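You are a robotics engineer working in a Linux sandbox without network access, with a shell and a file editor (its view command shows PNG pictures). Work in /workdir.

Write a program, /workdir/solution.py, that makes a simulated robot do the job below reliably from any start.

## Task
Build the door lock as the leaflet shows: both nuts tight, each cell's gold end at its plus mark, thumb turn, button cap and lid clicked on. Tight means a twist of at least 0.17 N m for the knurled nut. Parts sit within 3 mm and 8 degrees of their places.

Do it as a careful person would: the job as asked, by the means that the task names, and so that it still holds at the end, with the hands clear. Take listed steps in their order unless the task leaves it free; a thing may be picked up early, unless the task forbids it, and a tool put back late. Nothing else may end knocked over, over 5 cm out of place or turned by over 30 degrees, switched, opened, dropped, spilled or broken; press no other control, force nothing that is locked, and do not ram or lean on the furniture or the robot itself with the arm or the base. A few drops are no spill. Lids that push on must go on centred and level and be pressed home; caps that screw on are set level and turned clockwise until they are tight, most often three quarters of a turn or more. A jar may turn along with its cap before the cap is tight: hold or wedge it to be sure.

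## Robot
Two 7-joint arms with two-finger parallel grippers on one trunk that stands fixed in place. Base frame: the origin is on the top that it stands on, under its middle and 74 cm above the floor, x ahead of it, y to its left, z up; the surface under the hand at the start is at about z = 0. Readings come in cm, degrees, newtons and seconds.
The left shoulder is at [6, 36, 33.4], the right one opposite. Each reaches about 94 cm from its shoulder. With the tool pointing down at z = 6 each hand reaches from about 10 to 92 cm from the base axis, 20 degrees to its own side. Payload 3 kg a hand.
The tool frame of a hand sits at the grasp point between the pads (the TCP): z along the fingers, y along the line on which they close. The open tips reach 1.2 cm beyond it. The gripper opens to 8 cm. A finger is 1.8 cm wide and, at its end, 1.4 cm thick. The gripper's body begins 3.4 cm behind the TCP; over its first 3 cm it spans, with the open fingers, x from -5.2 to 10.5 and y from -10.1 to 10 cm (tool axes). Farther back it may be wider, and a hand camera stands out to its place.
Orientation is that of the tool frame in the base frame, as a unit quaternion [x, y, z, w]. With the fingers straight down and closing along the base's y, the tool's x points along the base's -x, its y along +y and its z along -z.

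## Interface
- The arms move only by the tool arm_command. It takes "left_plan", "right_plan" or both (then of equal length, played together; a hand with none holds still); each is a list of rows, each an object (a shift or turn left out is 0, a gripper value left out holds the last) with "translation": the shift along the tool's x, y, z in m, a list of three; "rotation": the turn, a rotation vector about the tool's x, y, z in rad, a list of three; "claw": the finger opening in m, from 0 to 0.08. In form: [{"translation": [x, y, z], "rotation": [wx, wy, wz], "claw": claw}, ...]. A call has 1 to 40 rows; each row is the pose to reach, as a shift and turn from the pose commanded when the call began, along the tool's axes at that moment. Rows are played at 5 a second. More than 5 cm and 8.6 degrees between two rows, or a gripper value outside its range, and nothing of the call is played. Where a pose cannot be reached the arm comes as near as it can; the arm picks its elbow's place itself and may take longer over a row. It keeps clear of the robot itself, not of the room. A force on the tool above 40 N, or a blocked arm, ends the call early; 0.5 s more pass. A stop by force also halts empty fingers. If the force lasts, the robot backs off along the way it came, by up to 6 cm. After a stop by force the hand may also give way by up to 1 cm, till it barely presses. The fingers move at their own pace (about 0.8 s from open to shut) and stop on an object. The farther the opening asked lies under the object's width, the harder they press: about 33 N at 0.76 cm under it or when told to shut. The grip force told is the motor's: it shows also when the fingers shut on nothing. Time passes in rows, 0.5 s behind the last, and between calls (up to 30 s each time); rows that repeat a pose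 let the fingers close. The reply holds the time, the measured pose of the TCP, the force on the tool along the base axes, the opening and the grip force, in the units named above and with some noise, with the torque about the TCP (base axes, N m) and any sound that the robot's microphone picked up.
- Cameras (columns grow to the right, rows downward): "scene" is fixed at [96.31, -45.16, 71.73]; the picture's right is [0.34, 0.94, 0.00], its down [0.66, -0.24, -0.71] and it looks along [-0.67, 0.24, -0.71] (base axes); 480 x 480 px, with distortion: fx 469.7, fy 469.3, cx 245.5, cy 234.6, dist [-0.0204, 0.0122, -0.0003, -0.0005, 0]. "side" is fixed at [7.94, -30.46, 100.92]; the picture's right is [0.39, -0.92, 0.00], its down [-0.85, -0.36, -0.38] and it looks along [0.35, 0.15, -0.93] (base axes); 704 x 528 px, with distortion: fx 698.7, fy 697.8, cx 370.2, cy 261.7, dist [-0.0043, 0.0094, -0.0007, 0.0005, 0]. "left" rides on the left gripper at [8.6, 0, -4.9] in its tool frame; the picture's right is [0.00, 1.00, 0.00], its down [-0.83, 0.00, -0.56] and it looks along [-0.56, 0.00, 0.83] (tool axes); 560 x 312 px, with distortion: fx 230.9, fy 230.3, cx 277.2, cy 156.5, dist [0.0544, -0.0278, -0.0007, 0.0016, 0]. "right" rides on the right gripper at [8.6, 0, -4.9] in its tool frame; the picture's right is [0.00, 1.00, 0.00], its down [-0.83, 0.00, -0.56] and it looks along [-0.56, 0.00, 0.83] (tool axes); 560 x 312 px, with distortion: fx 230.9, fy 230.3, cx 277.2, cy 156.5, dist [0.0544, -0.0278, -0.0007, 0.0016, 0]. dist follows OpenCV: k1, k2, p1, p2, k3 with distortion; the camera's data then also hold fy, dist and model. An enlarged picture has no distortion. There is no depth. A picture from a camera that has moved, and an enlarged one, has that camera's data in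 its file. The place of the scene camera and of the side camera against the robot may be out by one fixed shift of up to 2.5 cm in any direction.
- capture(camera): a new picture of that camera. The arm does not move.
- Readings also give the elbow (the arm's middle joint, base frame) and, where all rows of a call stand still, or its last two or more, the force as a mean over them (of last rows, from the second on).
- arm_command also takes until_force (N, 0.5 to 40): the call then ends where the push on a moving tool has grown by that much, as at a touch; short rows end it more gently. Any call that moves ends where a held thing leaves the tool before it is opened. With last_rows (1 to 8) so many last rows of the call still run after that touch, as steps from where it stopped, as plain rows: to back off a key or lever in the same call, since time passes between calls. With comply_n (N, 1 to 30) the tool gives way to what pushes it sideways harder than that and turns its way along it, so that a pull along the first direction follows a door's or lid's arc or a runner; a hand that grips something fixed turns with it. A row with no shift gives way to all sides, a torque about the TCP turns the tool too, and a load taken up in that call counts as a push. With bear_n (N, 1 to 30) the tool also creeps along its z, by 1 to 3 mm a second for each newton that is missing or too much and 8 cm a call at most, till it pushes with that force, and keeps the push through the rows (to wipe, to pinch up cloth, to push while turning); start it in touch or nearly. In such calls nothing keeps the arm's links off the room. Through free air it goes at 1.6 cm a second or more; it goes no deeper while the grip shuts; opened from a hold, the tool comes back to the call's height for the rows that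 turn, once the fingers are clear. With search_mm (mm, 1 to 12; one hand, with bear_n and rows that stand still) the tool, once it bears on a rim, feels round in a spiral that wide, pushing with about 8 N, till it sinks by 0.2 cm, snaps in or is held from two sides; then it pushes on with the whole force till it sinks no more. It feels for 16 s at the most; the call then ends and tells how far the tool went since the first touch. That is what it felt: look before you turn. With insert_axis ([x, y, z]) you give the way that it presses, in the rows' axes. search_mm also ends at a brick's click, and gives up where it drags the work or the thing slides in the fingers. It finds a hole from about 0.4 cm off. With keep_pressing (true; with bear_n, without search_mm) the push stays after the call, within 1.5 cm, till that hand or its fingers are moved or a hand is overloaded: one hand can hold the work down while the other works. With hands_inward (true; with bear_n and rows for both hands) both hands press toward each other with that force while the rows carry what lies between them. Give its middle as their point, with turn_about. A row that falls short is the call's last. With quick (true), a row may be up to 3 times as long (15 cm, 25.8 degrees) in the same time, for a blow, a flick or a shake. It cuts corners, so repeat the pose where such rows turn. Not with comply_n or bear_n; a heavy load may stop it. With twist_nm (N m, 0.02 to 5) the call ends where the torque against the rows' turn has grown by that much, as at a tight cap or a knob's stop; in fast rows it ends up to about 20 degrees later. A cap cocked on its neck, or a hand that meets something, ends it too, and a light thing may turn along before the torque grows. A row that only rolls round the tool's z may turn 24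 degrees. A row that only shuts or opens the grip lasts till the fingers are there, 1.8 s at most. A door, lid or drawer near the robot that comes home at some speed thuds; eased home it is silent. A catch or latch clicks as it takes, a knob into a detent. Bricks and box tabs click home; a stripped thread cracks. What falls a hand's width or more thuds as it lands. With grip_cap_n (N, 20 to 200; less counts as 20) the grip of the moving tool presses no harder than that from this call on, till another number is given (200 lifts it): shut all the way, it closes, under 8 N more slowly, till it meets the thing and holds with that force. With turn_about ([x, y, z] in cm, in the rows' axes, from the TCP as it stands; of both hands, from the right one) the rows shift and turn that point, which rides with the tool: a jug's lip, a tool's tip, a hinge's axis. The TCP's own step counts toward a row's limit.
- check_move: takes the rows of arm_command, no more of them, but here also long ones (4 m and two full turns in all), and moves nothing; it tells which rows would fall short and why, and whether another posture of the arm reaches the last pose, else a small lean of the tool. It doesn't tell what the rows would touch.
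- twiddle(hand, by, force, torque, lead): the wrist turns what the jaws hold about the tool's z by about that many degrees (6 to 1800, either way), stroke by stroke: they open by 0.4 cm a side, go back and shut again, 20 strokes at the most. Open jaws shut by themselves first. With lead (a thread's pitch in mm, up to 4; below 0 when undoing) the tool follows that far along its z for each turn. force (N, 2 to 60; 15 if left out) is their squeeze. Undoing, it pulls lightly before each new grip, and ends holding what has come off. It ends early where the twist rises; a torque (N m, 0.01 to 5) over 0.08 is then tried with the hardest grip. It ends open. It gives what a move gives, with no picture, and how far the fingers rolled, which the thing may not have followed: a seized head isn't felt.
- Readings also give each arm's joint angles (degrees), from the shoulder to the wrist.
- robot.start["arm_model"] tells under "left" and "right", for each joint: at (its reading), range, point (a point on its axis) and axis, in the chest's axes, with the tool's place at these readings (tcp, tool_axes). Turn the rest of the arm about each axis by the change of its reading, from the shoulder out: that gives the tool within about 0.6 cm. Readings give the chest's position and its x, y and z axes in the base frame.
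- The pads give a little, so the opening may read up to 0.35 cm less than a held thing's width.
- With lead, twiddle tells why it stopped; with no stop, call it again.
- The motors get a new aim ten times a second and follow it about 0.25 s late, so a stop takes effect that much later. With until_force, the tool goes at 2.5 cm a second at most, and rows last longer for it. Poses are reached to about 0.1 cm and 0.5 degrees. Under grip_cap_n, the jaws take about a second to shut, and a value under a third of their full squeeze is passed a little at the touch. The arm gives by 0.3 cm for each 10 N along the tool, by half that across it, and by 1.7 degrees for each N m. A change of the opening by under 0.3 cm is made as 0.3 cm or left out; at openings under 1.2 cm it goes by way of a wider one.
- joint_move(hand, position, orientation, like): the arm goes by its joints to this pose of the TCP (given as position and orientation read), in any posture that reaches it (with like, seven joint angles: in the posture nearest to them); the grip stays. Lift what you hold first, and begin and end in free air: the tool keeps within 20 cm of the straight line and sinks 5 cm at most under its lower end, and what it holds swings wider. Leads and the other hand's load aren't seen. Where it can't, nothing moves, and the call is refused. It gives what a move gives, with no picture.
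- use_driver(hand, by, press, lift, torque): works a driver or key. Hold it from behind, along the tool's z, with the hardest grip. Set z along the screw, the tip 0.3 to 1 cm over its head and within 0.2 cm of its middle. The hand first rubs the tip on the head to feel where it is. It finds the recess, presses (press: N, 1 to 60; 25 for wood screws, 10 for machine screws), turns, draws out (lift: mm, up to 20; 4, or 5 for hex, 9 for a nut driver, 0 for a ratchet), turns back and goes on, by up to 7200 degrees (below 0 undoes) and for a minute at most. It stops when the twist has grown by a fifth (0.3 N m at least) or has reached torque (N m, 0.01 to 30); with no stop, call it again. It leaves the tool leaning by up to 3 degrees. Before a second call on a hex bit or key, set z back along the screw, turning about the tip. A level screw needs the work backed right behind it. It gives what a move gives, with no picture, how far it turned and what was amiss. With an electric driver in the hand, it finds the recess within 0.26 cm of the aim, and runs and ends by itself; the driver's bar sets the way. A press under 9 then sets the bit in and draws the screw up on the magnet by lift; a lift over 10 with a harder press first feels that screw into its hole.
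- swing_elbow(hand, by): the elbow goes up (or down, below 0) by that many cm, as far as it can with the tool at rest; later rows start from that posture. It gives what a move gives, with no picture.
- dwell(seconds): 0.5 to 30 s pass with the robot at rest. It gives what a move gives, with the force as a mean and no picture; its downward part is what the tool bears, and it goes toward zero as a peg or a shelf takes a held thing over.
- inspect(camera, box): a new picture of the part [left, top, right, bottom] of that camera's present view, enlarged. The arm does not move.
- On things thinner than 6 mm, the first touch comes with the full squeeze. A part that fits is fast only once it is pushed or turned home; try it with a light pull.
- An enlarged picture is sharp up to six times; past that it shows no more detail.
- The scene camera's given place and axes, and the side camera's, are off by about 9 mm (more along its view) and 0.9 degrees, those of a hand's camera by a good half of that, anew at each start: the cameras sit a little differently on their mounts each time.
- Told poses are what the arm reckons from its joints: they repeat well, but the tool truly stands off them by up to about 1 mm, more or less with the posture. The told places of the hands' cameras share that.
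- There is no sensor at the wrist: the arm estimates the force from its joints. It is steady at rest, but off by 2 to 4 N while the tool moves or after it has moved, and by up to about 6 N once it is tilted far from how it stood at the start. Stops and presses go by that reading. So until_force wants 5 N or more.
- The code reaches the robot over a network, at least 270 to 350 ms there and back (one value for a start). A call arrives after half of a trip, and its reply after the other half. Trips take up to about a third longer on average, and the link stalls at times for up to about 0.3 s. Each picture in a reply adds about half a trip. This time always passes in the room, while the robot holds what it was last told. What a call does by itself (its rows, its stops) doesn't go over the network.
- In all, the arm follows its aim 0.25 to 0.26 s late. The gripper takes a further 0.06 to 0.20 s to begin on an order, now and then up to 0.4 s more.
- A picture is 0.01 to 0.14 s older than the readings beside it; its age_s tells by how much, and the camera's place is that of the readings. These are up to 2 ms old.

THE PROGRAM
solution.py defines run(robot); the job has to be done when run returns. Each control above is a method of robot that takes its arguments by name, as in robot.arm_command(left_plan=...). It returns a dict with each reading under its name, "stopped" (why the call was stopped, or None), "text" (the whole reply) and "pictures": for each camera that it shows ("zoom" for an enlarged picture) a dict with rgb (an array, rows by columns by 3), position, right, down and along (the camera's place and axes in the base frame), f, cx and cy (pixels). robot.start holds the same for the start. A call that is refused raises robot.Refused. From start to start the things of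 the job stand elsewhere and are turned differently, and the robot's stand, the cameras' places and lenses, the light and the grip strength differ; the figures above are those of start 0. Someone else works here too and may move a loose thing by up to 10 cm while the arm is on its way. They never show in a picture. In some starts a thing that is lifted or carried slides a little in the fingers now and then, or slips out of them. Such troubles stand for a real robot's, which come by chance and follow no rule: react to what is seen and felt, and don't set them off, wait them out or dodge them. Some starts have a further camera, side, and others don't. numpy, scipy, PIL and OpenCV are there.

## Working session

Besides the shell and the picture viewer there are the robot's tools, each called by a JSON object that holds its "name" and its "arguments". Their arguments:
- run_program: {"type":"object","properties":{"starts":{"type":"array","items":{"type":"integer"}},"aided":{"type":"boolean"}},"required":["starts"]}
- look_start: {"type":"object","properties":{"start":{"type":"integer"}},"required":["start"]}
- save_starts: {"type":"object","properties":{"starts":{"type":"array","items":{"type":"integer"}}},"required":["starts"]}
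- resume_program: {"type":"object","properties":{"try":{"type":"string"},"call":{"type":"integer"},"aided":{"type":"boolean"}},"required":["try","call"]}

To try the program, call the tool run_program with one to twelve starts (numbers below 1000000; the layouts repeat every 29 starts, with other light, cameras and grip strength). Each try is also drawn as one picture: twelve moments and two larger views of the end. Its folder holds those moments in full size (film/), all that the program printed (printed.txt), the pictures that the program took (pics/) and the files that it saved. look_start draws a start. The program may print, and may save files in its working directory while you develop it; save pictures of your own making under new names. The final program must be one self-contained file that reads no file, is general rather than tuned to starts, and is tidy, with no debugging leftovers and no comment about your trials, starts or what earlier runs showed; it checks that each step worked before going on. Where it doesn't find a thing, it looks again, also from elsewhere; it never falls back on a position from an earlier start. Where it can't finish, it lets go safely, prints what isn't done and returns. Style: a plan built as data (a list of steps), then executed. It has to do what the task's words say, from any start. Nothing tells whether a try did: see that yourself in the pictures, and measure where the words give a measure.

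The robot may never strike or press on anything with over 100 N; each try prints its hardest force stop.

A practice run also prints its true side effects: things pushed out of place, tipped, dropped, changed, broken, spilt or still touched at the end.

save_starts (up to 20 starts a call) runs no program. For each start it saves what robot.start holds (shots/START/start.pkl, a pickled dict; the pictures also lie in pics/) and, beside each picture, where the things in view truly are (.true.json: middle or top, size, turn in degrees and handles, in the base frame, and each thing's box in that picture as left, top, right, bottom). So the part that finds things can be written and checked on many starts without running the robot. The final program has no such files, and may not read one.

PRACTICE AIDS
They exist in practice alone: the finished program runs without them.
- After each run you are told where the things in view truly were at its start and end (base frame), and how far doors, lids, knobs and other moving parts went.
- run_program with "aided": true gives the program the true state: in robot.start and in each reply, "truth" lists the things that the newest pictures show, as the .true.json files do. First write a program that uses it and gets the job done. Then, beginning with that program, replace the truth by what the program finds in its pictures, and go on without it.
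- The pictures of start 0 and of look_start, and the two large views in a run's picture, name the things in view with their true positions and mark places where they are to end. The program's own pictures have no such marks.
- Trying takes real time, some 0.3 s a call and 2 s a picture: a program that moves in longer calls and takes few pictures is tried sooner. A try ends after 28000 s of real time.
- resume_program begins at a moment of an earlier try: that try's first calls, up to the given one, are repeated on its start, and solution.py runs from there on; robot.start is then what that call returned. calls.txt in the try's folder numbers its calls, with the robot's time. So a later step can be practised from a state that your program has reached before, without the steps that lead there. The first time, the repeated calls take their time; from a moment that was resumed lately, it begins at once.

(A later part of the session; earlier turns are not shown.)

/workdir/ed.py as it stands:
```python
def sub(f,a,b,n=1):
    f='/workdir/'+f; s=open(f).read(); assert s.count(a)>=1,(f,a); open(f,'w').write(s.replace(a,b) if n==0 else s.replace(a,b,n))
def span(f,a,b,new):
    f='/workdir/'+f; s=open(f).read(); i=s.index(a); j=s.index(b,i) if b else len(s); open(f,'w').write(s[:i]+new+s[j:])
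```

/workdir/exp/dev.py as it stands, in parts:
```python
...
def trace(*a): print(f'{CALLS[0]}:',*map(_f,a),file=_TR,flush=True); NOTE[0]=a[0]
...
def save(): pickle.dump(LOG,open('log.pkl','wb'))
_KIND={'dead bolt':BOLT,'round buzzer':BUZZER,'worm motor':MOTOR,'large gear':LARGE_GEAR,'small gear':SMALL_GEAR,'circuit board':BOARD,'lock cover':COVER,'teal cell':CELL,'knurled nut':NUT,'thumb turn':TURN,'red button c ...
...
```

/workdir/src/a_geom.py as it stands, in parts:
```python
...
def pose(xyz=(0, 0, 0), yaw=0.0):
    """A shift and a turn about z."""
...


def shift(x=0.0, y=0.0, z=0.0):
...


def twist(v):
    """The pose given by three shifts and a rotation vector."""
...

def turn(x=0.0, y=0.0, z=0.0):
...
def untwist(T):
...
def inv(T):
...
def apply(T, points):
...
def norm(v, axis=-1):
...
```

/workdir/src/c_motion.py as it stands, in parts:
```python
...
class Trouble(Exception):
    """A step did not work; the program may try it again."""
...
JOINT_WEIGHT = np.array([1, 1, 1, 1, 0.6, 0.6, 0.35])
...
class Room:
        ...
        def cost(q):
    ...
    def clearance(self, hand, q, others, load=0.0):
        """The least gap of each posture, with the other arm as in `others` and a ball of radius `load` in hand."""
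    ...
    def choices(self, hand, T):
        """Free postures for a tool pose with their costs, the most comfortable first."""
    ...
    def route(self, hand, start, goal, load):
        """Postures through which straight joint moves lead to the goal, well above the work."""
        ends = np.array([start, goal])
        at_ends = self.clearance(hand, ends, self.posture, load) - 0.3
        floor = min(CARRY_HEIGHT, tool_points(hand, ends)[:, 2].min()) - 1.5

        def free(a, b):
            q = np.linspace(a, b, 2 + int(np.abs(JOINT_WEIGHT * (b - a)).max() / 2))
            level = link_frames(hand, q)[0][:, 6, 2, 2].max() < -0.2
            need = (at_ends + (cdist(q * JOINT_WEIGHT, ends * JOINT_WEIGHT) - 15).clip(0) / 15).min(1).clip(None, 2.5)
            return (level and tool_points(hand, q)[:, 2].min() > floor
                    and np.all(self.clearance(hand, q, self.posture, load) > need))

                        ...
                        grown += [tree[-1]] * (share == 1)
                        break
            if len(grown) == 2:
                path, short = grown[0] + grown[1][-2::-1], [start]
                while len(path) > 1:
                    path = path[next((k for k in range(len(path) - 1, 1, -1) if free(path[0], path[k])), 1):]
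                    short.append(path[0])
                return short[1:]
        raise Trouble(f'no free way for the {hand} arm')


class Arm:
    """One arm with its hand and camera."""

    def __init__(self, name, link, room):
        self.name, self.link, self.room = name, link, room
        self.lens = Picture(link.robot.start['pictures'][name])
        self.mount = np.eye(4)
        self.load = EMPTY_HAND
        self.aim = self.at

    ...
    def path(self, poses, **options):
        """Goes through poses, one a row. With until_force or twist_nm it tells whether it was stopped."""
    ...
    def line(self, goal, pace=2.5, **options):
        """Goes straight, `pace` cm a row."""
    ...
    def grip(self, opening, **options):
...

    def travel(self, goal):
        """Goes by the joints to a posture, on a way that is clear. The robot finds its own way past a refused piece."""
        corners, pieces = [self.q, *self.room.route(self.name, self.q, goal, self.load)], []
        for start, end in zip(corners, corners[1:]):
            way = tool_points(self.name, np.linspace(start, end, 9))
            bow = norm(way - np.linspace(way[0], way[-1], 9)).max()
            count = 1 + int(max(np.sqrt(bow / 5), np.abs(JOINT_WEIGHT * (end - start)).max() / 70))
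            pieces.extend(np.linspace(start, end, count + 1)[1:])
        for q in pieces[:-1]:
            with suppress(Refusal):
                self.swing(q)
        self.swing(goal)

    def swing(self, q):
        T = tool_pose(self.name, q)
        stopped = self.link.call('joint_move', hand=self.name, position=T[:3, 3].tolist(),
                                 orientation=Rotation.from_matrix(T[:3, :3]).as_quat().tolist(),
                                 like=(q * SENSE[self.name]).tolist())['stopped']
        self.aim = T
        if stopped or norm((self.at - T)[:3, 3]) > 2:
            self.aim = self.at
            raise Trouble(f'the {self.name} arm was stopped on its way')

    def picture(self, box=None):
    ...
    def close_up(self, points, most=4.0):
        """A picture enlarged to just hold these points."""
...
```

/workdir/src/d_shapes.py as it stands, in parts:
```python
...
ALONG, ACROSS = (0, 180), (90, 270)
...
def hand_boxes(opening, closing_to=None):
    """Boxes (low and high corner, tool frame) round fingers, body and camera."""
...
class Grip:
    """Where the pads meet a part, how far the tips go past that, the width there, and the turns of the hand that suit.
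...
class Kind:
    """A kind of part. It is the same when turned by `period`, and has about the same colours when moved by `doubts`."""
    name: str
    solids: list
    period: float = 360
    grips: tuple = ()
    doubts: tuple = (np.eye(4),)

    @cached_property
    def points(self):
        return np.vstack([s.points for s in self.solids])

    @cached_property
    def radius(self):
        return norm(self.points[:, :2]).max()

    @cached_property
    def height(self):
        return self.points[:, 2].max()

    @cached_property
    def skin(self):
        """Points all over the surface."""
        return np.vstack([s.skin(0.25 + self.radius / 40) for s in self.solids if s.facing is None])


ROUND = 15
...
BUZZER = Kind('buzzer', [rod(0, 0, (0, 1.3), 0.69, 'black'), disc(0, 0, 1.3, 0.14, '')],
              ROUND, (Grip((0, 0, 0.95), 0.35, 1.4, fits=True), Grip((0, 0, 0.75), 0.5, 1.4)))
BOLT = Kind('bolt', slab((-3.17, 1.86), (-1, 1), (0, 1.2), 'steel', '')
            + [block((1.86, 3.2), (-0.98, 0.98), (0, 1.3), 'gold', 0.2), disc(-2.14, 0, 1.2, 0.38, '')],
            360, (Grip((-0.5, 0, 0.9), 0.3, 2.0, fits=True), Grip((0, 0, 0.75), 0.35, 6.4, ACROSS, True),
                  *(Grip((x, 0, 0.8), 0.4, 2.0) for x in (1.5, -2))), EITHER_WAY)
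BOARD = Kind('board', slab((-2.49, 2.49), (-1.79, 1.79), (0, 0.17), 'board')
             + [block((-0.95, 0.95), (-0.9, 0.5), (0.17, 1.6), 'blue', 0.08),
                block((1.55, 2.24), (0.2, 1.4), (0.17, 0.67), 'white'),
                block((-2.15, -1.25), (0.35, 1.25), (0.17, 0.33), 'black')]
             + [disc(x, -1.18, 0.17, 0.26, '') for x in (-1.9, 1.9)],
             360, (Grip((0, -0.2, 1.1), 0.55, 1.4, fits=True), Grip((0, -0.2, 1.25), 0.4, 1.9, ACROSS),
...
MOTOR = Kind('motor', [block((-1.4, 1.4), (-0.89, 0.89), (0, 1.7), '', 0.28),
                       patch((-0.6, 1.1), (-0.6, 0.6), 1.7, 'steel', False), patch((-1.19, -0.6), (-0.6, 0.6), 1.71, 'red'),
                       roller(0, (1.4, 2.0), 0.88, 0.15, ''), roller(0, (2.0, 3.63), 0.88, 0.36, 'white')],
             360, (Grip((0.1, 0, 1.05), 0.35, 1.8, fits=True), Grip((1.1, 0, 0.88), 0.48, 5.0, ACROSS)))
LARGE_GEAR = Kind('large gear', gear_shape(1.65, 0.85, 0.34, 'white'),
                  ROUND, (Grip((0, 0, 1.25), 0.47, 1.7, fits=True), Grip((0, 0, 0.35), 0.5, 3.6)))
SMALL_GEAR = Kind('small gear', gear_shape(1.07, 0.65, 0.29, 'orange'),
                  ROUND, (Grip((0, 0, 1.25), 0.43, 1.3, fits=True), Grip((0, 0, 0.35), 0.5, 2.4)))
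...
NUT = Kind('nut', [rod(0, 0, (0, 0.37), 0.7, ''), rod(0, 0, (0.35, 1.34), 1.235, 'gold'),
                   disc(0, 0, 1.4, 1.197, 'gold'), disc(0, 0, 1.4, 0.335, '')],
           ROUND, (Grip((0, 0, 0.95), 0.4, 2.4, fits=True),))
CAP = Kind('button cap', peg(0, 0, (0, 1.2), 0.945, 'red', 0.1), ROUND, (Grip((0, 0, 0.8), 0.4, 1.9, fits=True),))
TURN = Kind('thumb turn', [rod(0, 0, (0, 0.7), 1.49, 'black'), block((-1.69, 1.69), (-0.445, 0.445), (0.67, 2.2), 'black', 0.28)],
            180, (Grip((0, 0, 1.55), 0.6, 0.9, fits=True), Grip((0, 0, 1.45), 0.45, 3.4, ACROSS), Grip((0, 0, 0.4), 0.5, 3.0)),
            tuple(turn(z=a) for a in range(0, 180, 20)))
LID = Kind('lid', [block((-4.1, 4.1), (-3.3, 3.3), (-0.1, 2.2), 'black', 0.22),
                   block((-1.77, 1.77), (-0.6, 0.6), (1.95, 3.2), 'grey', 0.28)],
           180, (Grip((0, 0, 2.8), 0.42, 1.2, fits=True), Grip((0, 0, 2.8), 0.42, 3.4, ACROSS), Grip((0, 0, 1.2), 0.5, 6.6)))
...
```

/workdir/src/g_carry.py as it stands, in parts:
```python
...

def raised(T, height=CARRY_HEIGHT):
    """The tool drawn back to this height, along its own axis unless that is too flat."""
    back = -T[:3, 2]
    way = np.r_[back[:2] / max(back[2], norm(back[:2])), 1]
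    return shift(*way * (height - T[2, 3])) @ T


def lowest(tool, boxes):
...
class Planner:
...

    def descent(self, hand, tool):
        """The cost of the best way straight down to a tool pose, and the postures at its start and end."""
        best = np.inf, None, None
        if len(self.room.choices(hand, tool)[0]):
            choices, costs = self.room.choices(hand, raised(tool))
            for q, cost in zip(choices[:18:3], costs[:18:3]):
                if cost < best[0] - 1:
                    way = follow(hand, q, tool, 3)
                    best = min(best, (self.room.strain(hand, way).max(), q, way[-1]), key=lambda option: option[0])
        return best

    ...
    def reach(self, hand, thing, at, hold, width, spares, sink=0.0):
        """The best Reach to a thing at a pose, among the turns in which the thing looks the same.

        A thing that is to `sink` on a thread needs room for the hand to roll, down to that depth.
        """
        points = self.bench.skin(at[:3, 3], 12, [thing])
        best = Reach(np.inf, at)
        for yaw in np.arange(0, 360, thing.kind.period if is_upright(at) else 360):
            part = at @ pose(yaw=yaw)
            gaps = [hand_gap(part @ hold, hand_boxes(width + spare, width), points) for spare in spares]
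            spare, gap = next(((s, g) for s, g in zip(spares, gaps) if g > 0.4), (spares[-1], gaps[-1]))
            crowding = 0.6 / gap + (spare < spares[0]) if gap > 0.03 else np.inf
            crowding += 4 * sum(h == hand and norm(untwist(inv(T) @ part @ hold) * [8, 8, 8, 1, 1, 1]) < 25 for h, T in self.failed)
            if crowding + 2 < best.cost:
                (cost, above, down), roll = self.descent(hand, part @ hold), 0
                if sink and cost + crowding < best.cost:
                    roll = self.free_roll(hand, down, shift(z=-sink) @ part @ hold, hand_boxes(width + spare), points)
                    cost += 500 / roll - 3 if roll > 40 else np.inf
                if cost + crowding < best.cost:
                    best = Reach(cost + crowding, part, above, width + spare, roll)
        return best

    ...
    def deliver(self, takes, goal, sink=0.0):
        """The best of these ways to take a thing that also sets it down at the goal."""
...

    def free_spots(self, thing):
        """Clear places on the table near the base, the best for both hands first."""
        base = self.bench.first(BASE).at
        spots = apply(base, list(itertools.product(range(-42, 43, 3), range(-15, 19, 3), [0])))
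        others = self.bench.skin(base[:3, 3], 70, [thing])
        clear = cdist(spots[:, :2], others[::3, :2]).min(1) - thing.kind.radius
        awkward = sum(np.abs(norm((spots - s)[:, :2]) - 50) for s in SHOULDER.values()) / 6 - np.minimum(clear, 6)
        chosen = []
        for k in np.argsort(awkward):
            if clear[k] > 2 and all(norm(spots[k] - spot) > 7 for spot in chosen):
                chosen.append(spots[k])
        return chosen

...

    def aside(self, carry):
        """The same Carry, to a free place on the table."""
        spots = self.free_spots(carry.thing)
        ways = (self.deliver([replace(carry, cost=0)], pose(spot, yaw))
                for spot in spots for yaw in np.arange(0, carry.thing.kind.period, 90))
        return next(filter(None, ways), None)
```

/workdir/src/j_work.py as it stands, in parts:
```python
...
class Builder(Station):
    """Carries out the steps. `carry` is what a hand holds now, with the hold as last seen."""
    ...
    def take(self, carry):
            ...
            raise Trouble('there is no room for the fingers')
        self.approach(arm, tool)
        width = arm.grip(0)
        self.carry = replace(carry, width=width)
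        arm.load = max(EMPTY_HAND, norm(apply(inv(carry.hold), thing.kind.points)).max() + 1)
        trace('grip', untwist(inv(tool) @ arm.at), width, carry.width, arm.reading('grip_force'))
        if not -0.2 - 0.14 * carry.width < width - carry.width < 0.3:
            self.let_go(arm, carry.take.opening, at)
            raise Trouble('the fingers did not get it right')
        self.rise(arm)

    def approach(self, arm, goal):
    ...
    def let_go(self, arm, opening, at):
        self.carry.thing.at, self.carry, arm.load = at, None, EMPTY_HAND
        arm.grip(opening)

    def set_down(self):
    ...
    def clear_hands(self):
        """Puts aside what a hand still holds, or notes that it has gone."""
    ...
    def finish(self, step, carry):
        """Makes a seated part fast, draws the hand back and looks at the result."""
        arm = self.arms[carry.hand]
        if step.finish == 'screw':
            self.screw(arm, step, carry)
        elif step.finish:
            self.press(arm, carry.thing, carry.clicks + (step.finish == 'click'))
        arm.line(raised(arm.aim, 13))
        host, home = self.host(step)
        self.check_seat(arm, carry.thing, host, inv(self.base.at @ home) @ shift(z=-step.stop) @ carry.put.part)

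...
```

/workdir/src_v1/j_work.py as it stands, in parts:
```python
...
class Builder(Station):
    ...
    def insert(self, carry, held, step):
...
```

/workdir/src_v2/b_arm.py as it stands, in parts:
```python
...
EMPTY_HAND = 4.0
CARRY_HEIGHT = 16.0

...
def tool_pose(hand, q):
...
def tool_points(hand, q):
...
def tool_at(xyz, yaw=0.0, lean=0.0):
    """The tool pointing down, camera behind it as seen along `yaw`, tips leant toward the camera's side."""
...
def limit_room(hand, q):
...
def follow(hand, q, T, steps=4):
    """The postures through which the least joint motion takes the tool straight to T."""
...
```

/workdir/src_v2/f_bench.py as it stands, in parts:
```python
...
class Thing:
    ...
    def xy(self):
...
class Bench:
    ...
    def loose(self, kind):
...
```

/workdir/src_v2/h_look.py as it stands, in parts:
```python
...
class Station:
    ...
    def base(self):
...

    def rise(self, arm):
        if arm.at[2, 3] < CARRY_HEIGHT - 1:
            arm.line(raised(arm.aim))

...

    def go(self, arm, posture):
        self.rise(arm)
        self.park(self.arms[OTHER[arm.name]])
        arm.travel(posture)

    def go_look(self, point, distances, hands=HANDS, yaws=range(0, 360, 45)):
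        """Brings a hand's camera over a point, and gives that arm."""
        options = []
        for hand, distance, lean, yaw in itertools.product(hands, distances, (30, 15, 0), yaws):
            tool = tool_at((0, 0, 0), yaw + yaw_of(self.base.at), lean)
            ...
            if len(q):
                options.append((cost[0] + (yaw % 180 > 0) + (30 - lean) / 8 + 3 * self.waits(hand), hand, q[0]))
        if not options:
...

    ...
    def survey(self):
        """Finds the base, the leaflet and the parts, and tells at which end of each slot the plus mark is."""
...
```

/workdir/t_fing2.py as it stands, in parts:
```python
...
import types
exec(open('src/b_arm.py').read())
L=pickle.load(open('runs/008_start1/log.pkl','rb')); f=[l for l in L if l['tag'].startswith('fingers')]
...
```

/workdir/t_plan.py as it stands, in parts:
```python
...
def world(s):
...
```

```bash
cd /workdir && cat > /tmp/e.py <<'E'
from ed import *
sub('src/b_arm.py','CARRY_HEIGHT = 16.0','CLEAR_HEIGHT = 14.0')
f='src/c_motion.py'
sub(f,"floor = min(CARRY_HEIGHT, tool_points(hand, ends)[:, 2].min()) - 1.5","floor = min(CLEAR_HEIGHT + 2, tool_points(hand, ends)[:, 2].min()) - 1.5")
sub(f,"""        raise Trouble(f'no free way for the {hand} arm')
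""","""        raise Trouble(f'no free way for the {hand} arm')

    def lowered(self, hand, q, height, load):
        \"\"\"A posture like this one with the tool down at a height, if that is free.\"\"\"
        T = tool_pose(hand, q)
        way = follow(hand, q, shift(z=min(0, height - T[2, 3])) @ T)
        free = (limit_room(hand, way) > 9) & (self.clearance(hand, way, self.posture, load) > 2.5)
        return way[max(0, [*free, False].index(False) - 1)]
""")
span(f,"    def travel(self","    def swing(",'''    def travel(self, goal):
        """Goes by the joints to a posture on a way that is clear, and level if the hand holds something.

        The robot finds its own way past a piece that it refuses.
        """
        corners, pieces = [self.q, *self.room.route(self.name, self.q, goal, self.load or EMPTY_HAND)], []
        for start, end in zip(corners, corners[1:]):
            way = tool_points(self.name, np.linspace(start, end, 9))
            bow = norm(way - np.linspace(way[0], way[-1], 9)).max()
            count = 1 + int(max(np.sqrt(bow / (1.5 if self.load else 5)), np.abs(JOINT_WEIGHT * (end - start)).max() / 70))
            pieces.extend(np.linspace(start, end, count + 1)[1:])
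        height = tool_points(self.name, np.array([self.q, goal]))[:, 2].max()
        for q in pieces[:-1]:
            with suppress(Refusal):
                self.swing(self.room.lowered(self.name, q, height, self.load) if self.load else q)
        self.swing(goal)

''')
sub(f,"self.load = EMPTY_HAND","self.load = 0.0")
sub(f,'"""One arm with its hand and camera."""','"""One arm with its hand and camera. `load` is how far what it holds stands out from the grasp point."""')
f='src/d_shapes.py'
sub(f,"""    @cached_property
    def skin(self):""","""    @cached_property
    def lift(self):
        \"\"\"The height of the hand at which the part clears the lock.\"\"\"
        return 11 + self.height + self.radius / 7

    @cached_property
    def skin(self):""")
f='src/g_carry.py'
sub(f,"def raised(T, height=CARRY_HEIGHT):","def raised(T, height):")
sub(f,"def descent(self, hand, tool):","def descent(self, hand, tool, height):")
sub(f,"self.room.choices(hand, raised(tool))","self.room.choices(hand, raised(tool, height))")
sub(f,"self.descent(hand, part @ hold), 0","self.descent(hand, part @ hold, thing.kind.lift + 2 * abs((part @ hold)[2, 0])), 0")
sub(f,"    def aside(self, carry):",'''    def tipped(self, take):
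        """The pose over the origin in which a thing held like this is best let go to come upright, and its cost."""
        options = []
        for lean in range(-64, 33, 4):
            tool = tool_at((0, 0, 0), 0, lean)
            at = tool @ inv(take.hold)
            bottom = apply(at, take.thing.kind.points)[:, 2].min()
            height = max(-bottom, 0.3 - lowest(tool, hand_boxes(take.width + 1)))
            options.append((tilt_of(at) / 3 + 6 * (bottom + height) + abs(lean) / 20, shift(*-at[:2, 3], height) @ at))
        return min(options, key=lambda option: option[0])

    def righting(self, thing):
        """A Carry to a free place that turns a fallen thing as far toward upright as the table lets the hand lean."""
        takes = self.takes(thing, thing.at, thing.kind.grips, [(lean, 0) for lean in (24, 18, 10, 0, -15, -30, -45)])
        options = sorted(((take, *self.tipped(take)) for take in takes), key=lambda option: option[0].cost / 3 + option[1])
        spots = self.free_spots(thing, 5)[:8]
        for take, _, at in options[:12]:
            carries = list(filter(None, (self.deliver([take], pose(spot, yaw) @ at)
                                         for spot in spots for yaw in range(0, 360, 45))))
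            if carries:
                return min(carries, key=lambda carry: carry.cost)
        return None

    def aside(self, carry):''')
sub(f,"def free_spots(self, thing):","def free_spots(self, thing, margin=2):")
sub(f,"if clear[k] > 2 and","if clear[k] > margin and")
f='src/h_look.py'
sub(f,"""    def rise(self, arm):
        if arm.at[2, 3] < CARRY_HEIGHT - 1:
            arm.line(raised(arm.aim))""","""    def rise(self, arm, height=CLEAR_HEIGHT):
        if arm.at[2, 3] < height - 0.5:
            arm.line(raised(arm.aim, height + 2 * abs(arm.aim[2, 0])))""")
sub(f,"""    def go(self, arm, posture):
        self.rise(arm)
""","""    def go(self, arm, posture):
        if not arm.load:
            self.rise(arm)
""")
f='src/j_work.py'
sub(f,"""            raise Trouble('the fingers did not get it right')
        self.rise(arm)""","""            raise Trouble('the fingers did not get it right')
        self.rise(arm, thing.kind.lift)""")
sub(f,"at, None, EMPTY_HAND","at, None, 0.0")
sub(f,"""                self.rise(arm)
                self.carry = self""","""                self.rise(arm, thing.kind.lift)
                self.carry = self""")
sub(f,"arm.line(raised(arm.aim, 13))","self.rise(arm)")
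E
python /tmp/e.py; grep -n "CARRY_HEIGHT\|raised(" src/*.py | cut -c1-160
cat > exp/tumble.py <<'E'

_tipped=Planner.tipped
def run(robot):
    b=B[0]=Builder(robot)
    try:
        b.survey()
        order=[NUT,CAP,BUZZER,BOLT,MOTOR,LARGE_GEAR,SMALL_GEAR,BOARD,TURN,LID]
        k0=int(abs(b.base.xy[0]*10))%2
        for kind in order[::1-2*k0]:
            try: tumble(b,kind)
            except Trouble as e: trace('FAILED',kind.name,e); b.clear_hands()
    except Exception: trace(traceback.format_exc()); print('CRASH',traceback.format_exc()[-300:])
    save()
def truth_of(b,thing):
    c=[t for t in b.link.readings['truth'] if _KIND.get(t['name']) is thing.kind]
    return min(c,key=lambda t:norm(np.array(t['centre'][:2])-thing.xy))
def tumble(b,kind):
    global tilt_of
    thing=b.bench.loose(kind)[0]; real=tilt_of
    def tipped(self,take):
        global tilt_of
        tilt_of=lambda T:180-real(T)
        try: return _tipped(self,take)
        finally: tilt_of=real
    Planner.tipped=tipped
    for n in range(2):
        c=b.planner.righting(thing)
        if not c: trace('no plan',kind.name,n); return
        arm=b.arms[c.hand]; lean=lambda T:np.degrees(np.arcsin(-T[2,0]))
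        trace('== tip',kind.name,n,c.hand,c.width,lean(c.take.part@c.hold),lean(c.put.part@c.hold),tilt_of(c.put.part),apply(c.put.part,kind.points)[:,2].min(),c.put.part[:2,3])
        if n==0: b.take(c)
        else:
            b.go(arm,c.take.above); arm.grip(c.take.opening); b.approach(arm,thing.at@c.hold); w=arm.grip(0); trace('grip',w,c.width)
            b.carry=replace(c,width=w); arm.load=4; b.rise(arm)
        b.set_down()
        mid=(kind.points.min(0)+kind.points.max(0))/2
        arm.picture(); t=truth_of(b,thing); trace('RESULT',kind.name,t['centre'],t['yaw'],t.get('tilt',0))
        R=thing.at.copy(); y=(c.put.part@c.hold)[:3,1]
        R=min((twist([0,0,0,*(a*y)])@R for a in range(-100,101)),key=lambda T:abs(tilt_of(T)-t.get('tilt',0))+.01*norm(untwist(inv(R)@T)[3:])); R[:3,3]=0
        thing.at=shift(*(t['centre']-apply(R,mid)))@R
        for k in (0,120,240):
            with suppress(Trouble):
                a=b.go_look(np.array(t['centre']),(18,22),yaws=range(k,k+90,30),leans=(0,15))
                a.close_up(np.array(t['centre'])+(kind.radius+2.5)*np.vstack([np.eye(3),-np.eye(3)])); trace('VIEW',kind.name,n)
        a=b.go_look(np.array(t['centre'])+[3,4,0],(30,35)); a.picture(); trace('OVER',kind.name,n)
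E
python - <<'E'
import sys; sys.path.insert(0,'/workdir')
from ed import *
f='src/h_look.py'
sub(f,"yaws=range(0, 360, 45)):\n        \"\"\"Brings","yaws=range(0, 360, 45), leans=(30, 15, 0)):\n        \"\"\"Brings")
sub(f,"itertools.product(hands, distances, (30, 15, 0), yaws)","itertools.product(hands, distances, leans, yaws)")
sub(f,"(30 - lean) / 8","abs(leans[0] - lean) / 8")
E
python build.py exp/dev.py exp/tumble.py >/dev/null
cat > t_x.py <<'E'
from t_plan import *
B,room,bench=world(4); pl=Planner(room,bench)
for k in (NUT,CAP,BUZZER,BOLT,MOTOR,LARGE_GEAR,BOARD,TURN):
  th=bench.loose(k)[0]; keep=th.at
  for a in (90,180):
    R=turn(z=30)@turn(x=a); R[2,3]=-apply(R,k.points)[:,2].min(); th.at=shift(50,-33)@R; t=time.time()
    c=pl.righting(th); lean=lambda T:round(np.degrees(np.arcsin(-T[2,0])))
    print(k.name,a,c and (c.hand,c.width,lean(c.take.part@c.hold),lean(c.put.part@c.hold),round(tilt_of(c.put.part)),apply(c.put.part,k.points)[:,2].min().round(1),c.put.part[:2,3].round()),round(time.time()-t,1))
  th.at=keep
E
python t_x.py
```

```text
src/g_carry.py:28:def raised(T, height):
src/g_carry.py:72:            choices, costs = self.room.choices(hand, raised(tool, height))
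src/h_look.py:24:            arm.line(raised(arm.aim, height + 2 * abs(arm.aim[2, 0])))
src/j_work.py:79:        self.approach(arm, raised(tool, max(thing.points[:, 2].max() + TIP + 1, tool[2, 3] + 2.5)))
nut 90 ('right', 2.4, -24, 24, 42, np.float64(-0.0), array([25., 15.])) 0.7
nut 180 ('right', 2.4, 0, -32, 148, np.float64(0.0), array([25., 15.])) 0.3
button cap 90 ('right', 1.9, -24, 24, 42, np.float64(0.0), array([25., 15.])) 0.4
button cap 180 None 0.0
buzzer 90 ('right', 1.4, -18, 24, 48, np.float64(0.0), array([25., 15.])) 0.5
buzzer 180 ('right', 1.4, 0, -32, 148, np.float64(0.2), array([25., 15.])) 0.4
bolt 90 ('right', 6.4, -24, 24, 42, np.float64(-0.0), array([ 67., -27.])) 0.4
bolt 180 ('right', 2.0, 0, 36, 144, np.float64(0.0), array([ 67., -27.])) 0.3
motor 90 ('right', 5.0, -24, 24, 42, np.float64(-0.0), array([ 67., -27.])) 0.4
motor 180 ('right', 1.8, 15, -32, 133, np.float64(0.0), array([ 67., -27.])) 0.4
large gear 90 ('right', 1.7, -24, 28, 38, np.float64(0.0), array([23., 17.])) 0.7
large gear 180 ('left', 3.6, -24, 28, 128, np.float64(0.1), array([25.,  7.])) 1.2
board 90 ('right', 1.9, -24, 28, 38, np.float64(0.0), array([ 67., -27.])) 0.7
board 180 ('right', 3.6, -24, 28, 128, np.float64(0.0), array([ 67., -27.])) 0.7
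thumb turn 90 ('right', 3.4, -24, 28, 38, np.float64(-0.0), array([23., 17.])) 0.4
thumb turn 180 ('right', 3.0, -24, 32, 124, np.float64(0.2), array([ 54., -23.])) 0.6
```

```bash
cd /workdir && cat > /tmp/e.py <<'E'
from ed import *
f='src/g_carry.py'
sub(f,"range(-64, 33, 4)","range(-32, 65, 4)")
sub(f,"[(lean, 0) for lean in (24, 18, 10, 0, -15, -30, -45)]","[(lean, 0) for lean in (-24, -18, -10, 0, 15, 30, 45)]")
f='src/d_shapes.py'
sub(f,"Grip((0, 0, 0.75), 0.5, 1.4)))","*(Grip((0, 0, z), 0.55, 1.4) for z in (0.75, 0.4))))")
sub(f,"(Grip((0, 0, 0.95), 0.4, 2.4, fits=True),))","(Grip((0, 0, 0.95), 0.4, 2.4, fits=True), Grip((0, 0, 0.6), 0.55, 2.4)))")
sub(f,"ROUND, (Grip((0, 0, 0.8), 0.4, 1.9, fits=True),))","\n           ROUND, (Grip((0, 0, 0.8), 0.4, 1.9, fits=True), Grip((0, 0, 0.35), 0.55, 1.9)))")
sub(f,"0.1), \n","0.1),\n")
sub(f,"Grip((1.1, 0, 0.88), 0.48, 5.0, ACROSS)","Grip((1.1, 0, 0.88), 0.55, 5.0, ACROSS)")
E
python /tmp/e.py; python t_x.py;python build.py exp/dev.py exp/tumble.py >/dev/null
```

```text
nut 90 ('right', 2.4, -30, 24, 36, np.float64(0.0), array([25., 15.])) 1.1
nut 180 None 2.3
button cap 90 ('right', 1.9, -30, 24, 36, np.float64(0.0), array([25., 15.])) 0.8
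button cap 180 None 2.4
buzzer 90 ('right', 1.4, -15, 24, 51, np.float64(-0.0), array([25., 15.])) 1.0
buzzer 180 None 2.5
bolt 90 ('right', 6.4, 0, -56, 34, np.float64(0.1), array([ 67., -27.])) 0.5
bolt 180 ('right', 2.0, 0, -64, 116, np.float64(0.0), array([ 40., -42.])) 0.3
motor 90 ('right', 5.0, -30, 24, 36, np.float64(0.0), array([ 67., -27.])) 0.4
motor 180 ('right', 1.8, 10, -64, 106, np.float64(0.0), array([ 67., -27.])) 0.4
large gear 90 ('right', 1.7, 0, -60, 30, np.float64(0.0), array([25.,  7.])) 0.8
large gear 180 None 2.6
board 90 ('right', 1.9, 0, -60, 30, np.float64(0.0), array([ 40., -42.])) 0.8
board 180 ('right', 3.6, 24, -64, 92, np.float64(0.0), array([ 40., -42.])) 0.7
thumb turn 90 ('right', 3.4, 0, -60, 30, np.float64(0.0), array([ 54., -23.])) 0.4
thumb turn 180 ('right', 3.0, 24, -60, 96, np.float64(0.1), array([ 54., -23.])) 0.6
```

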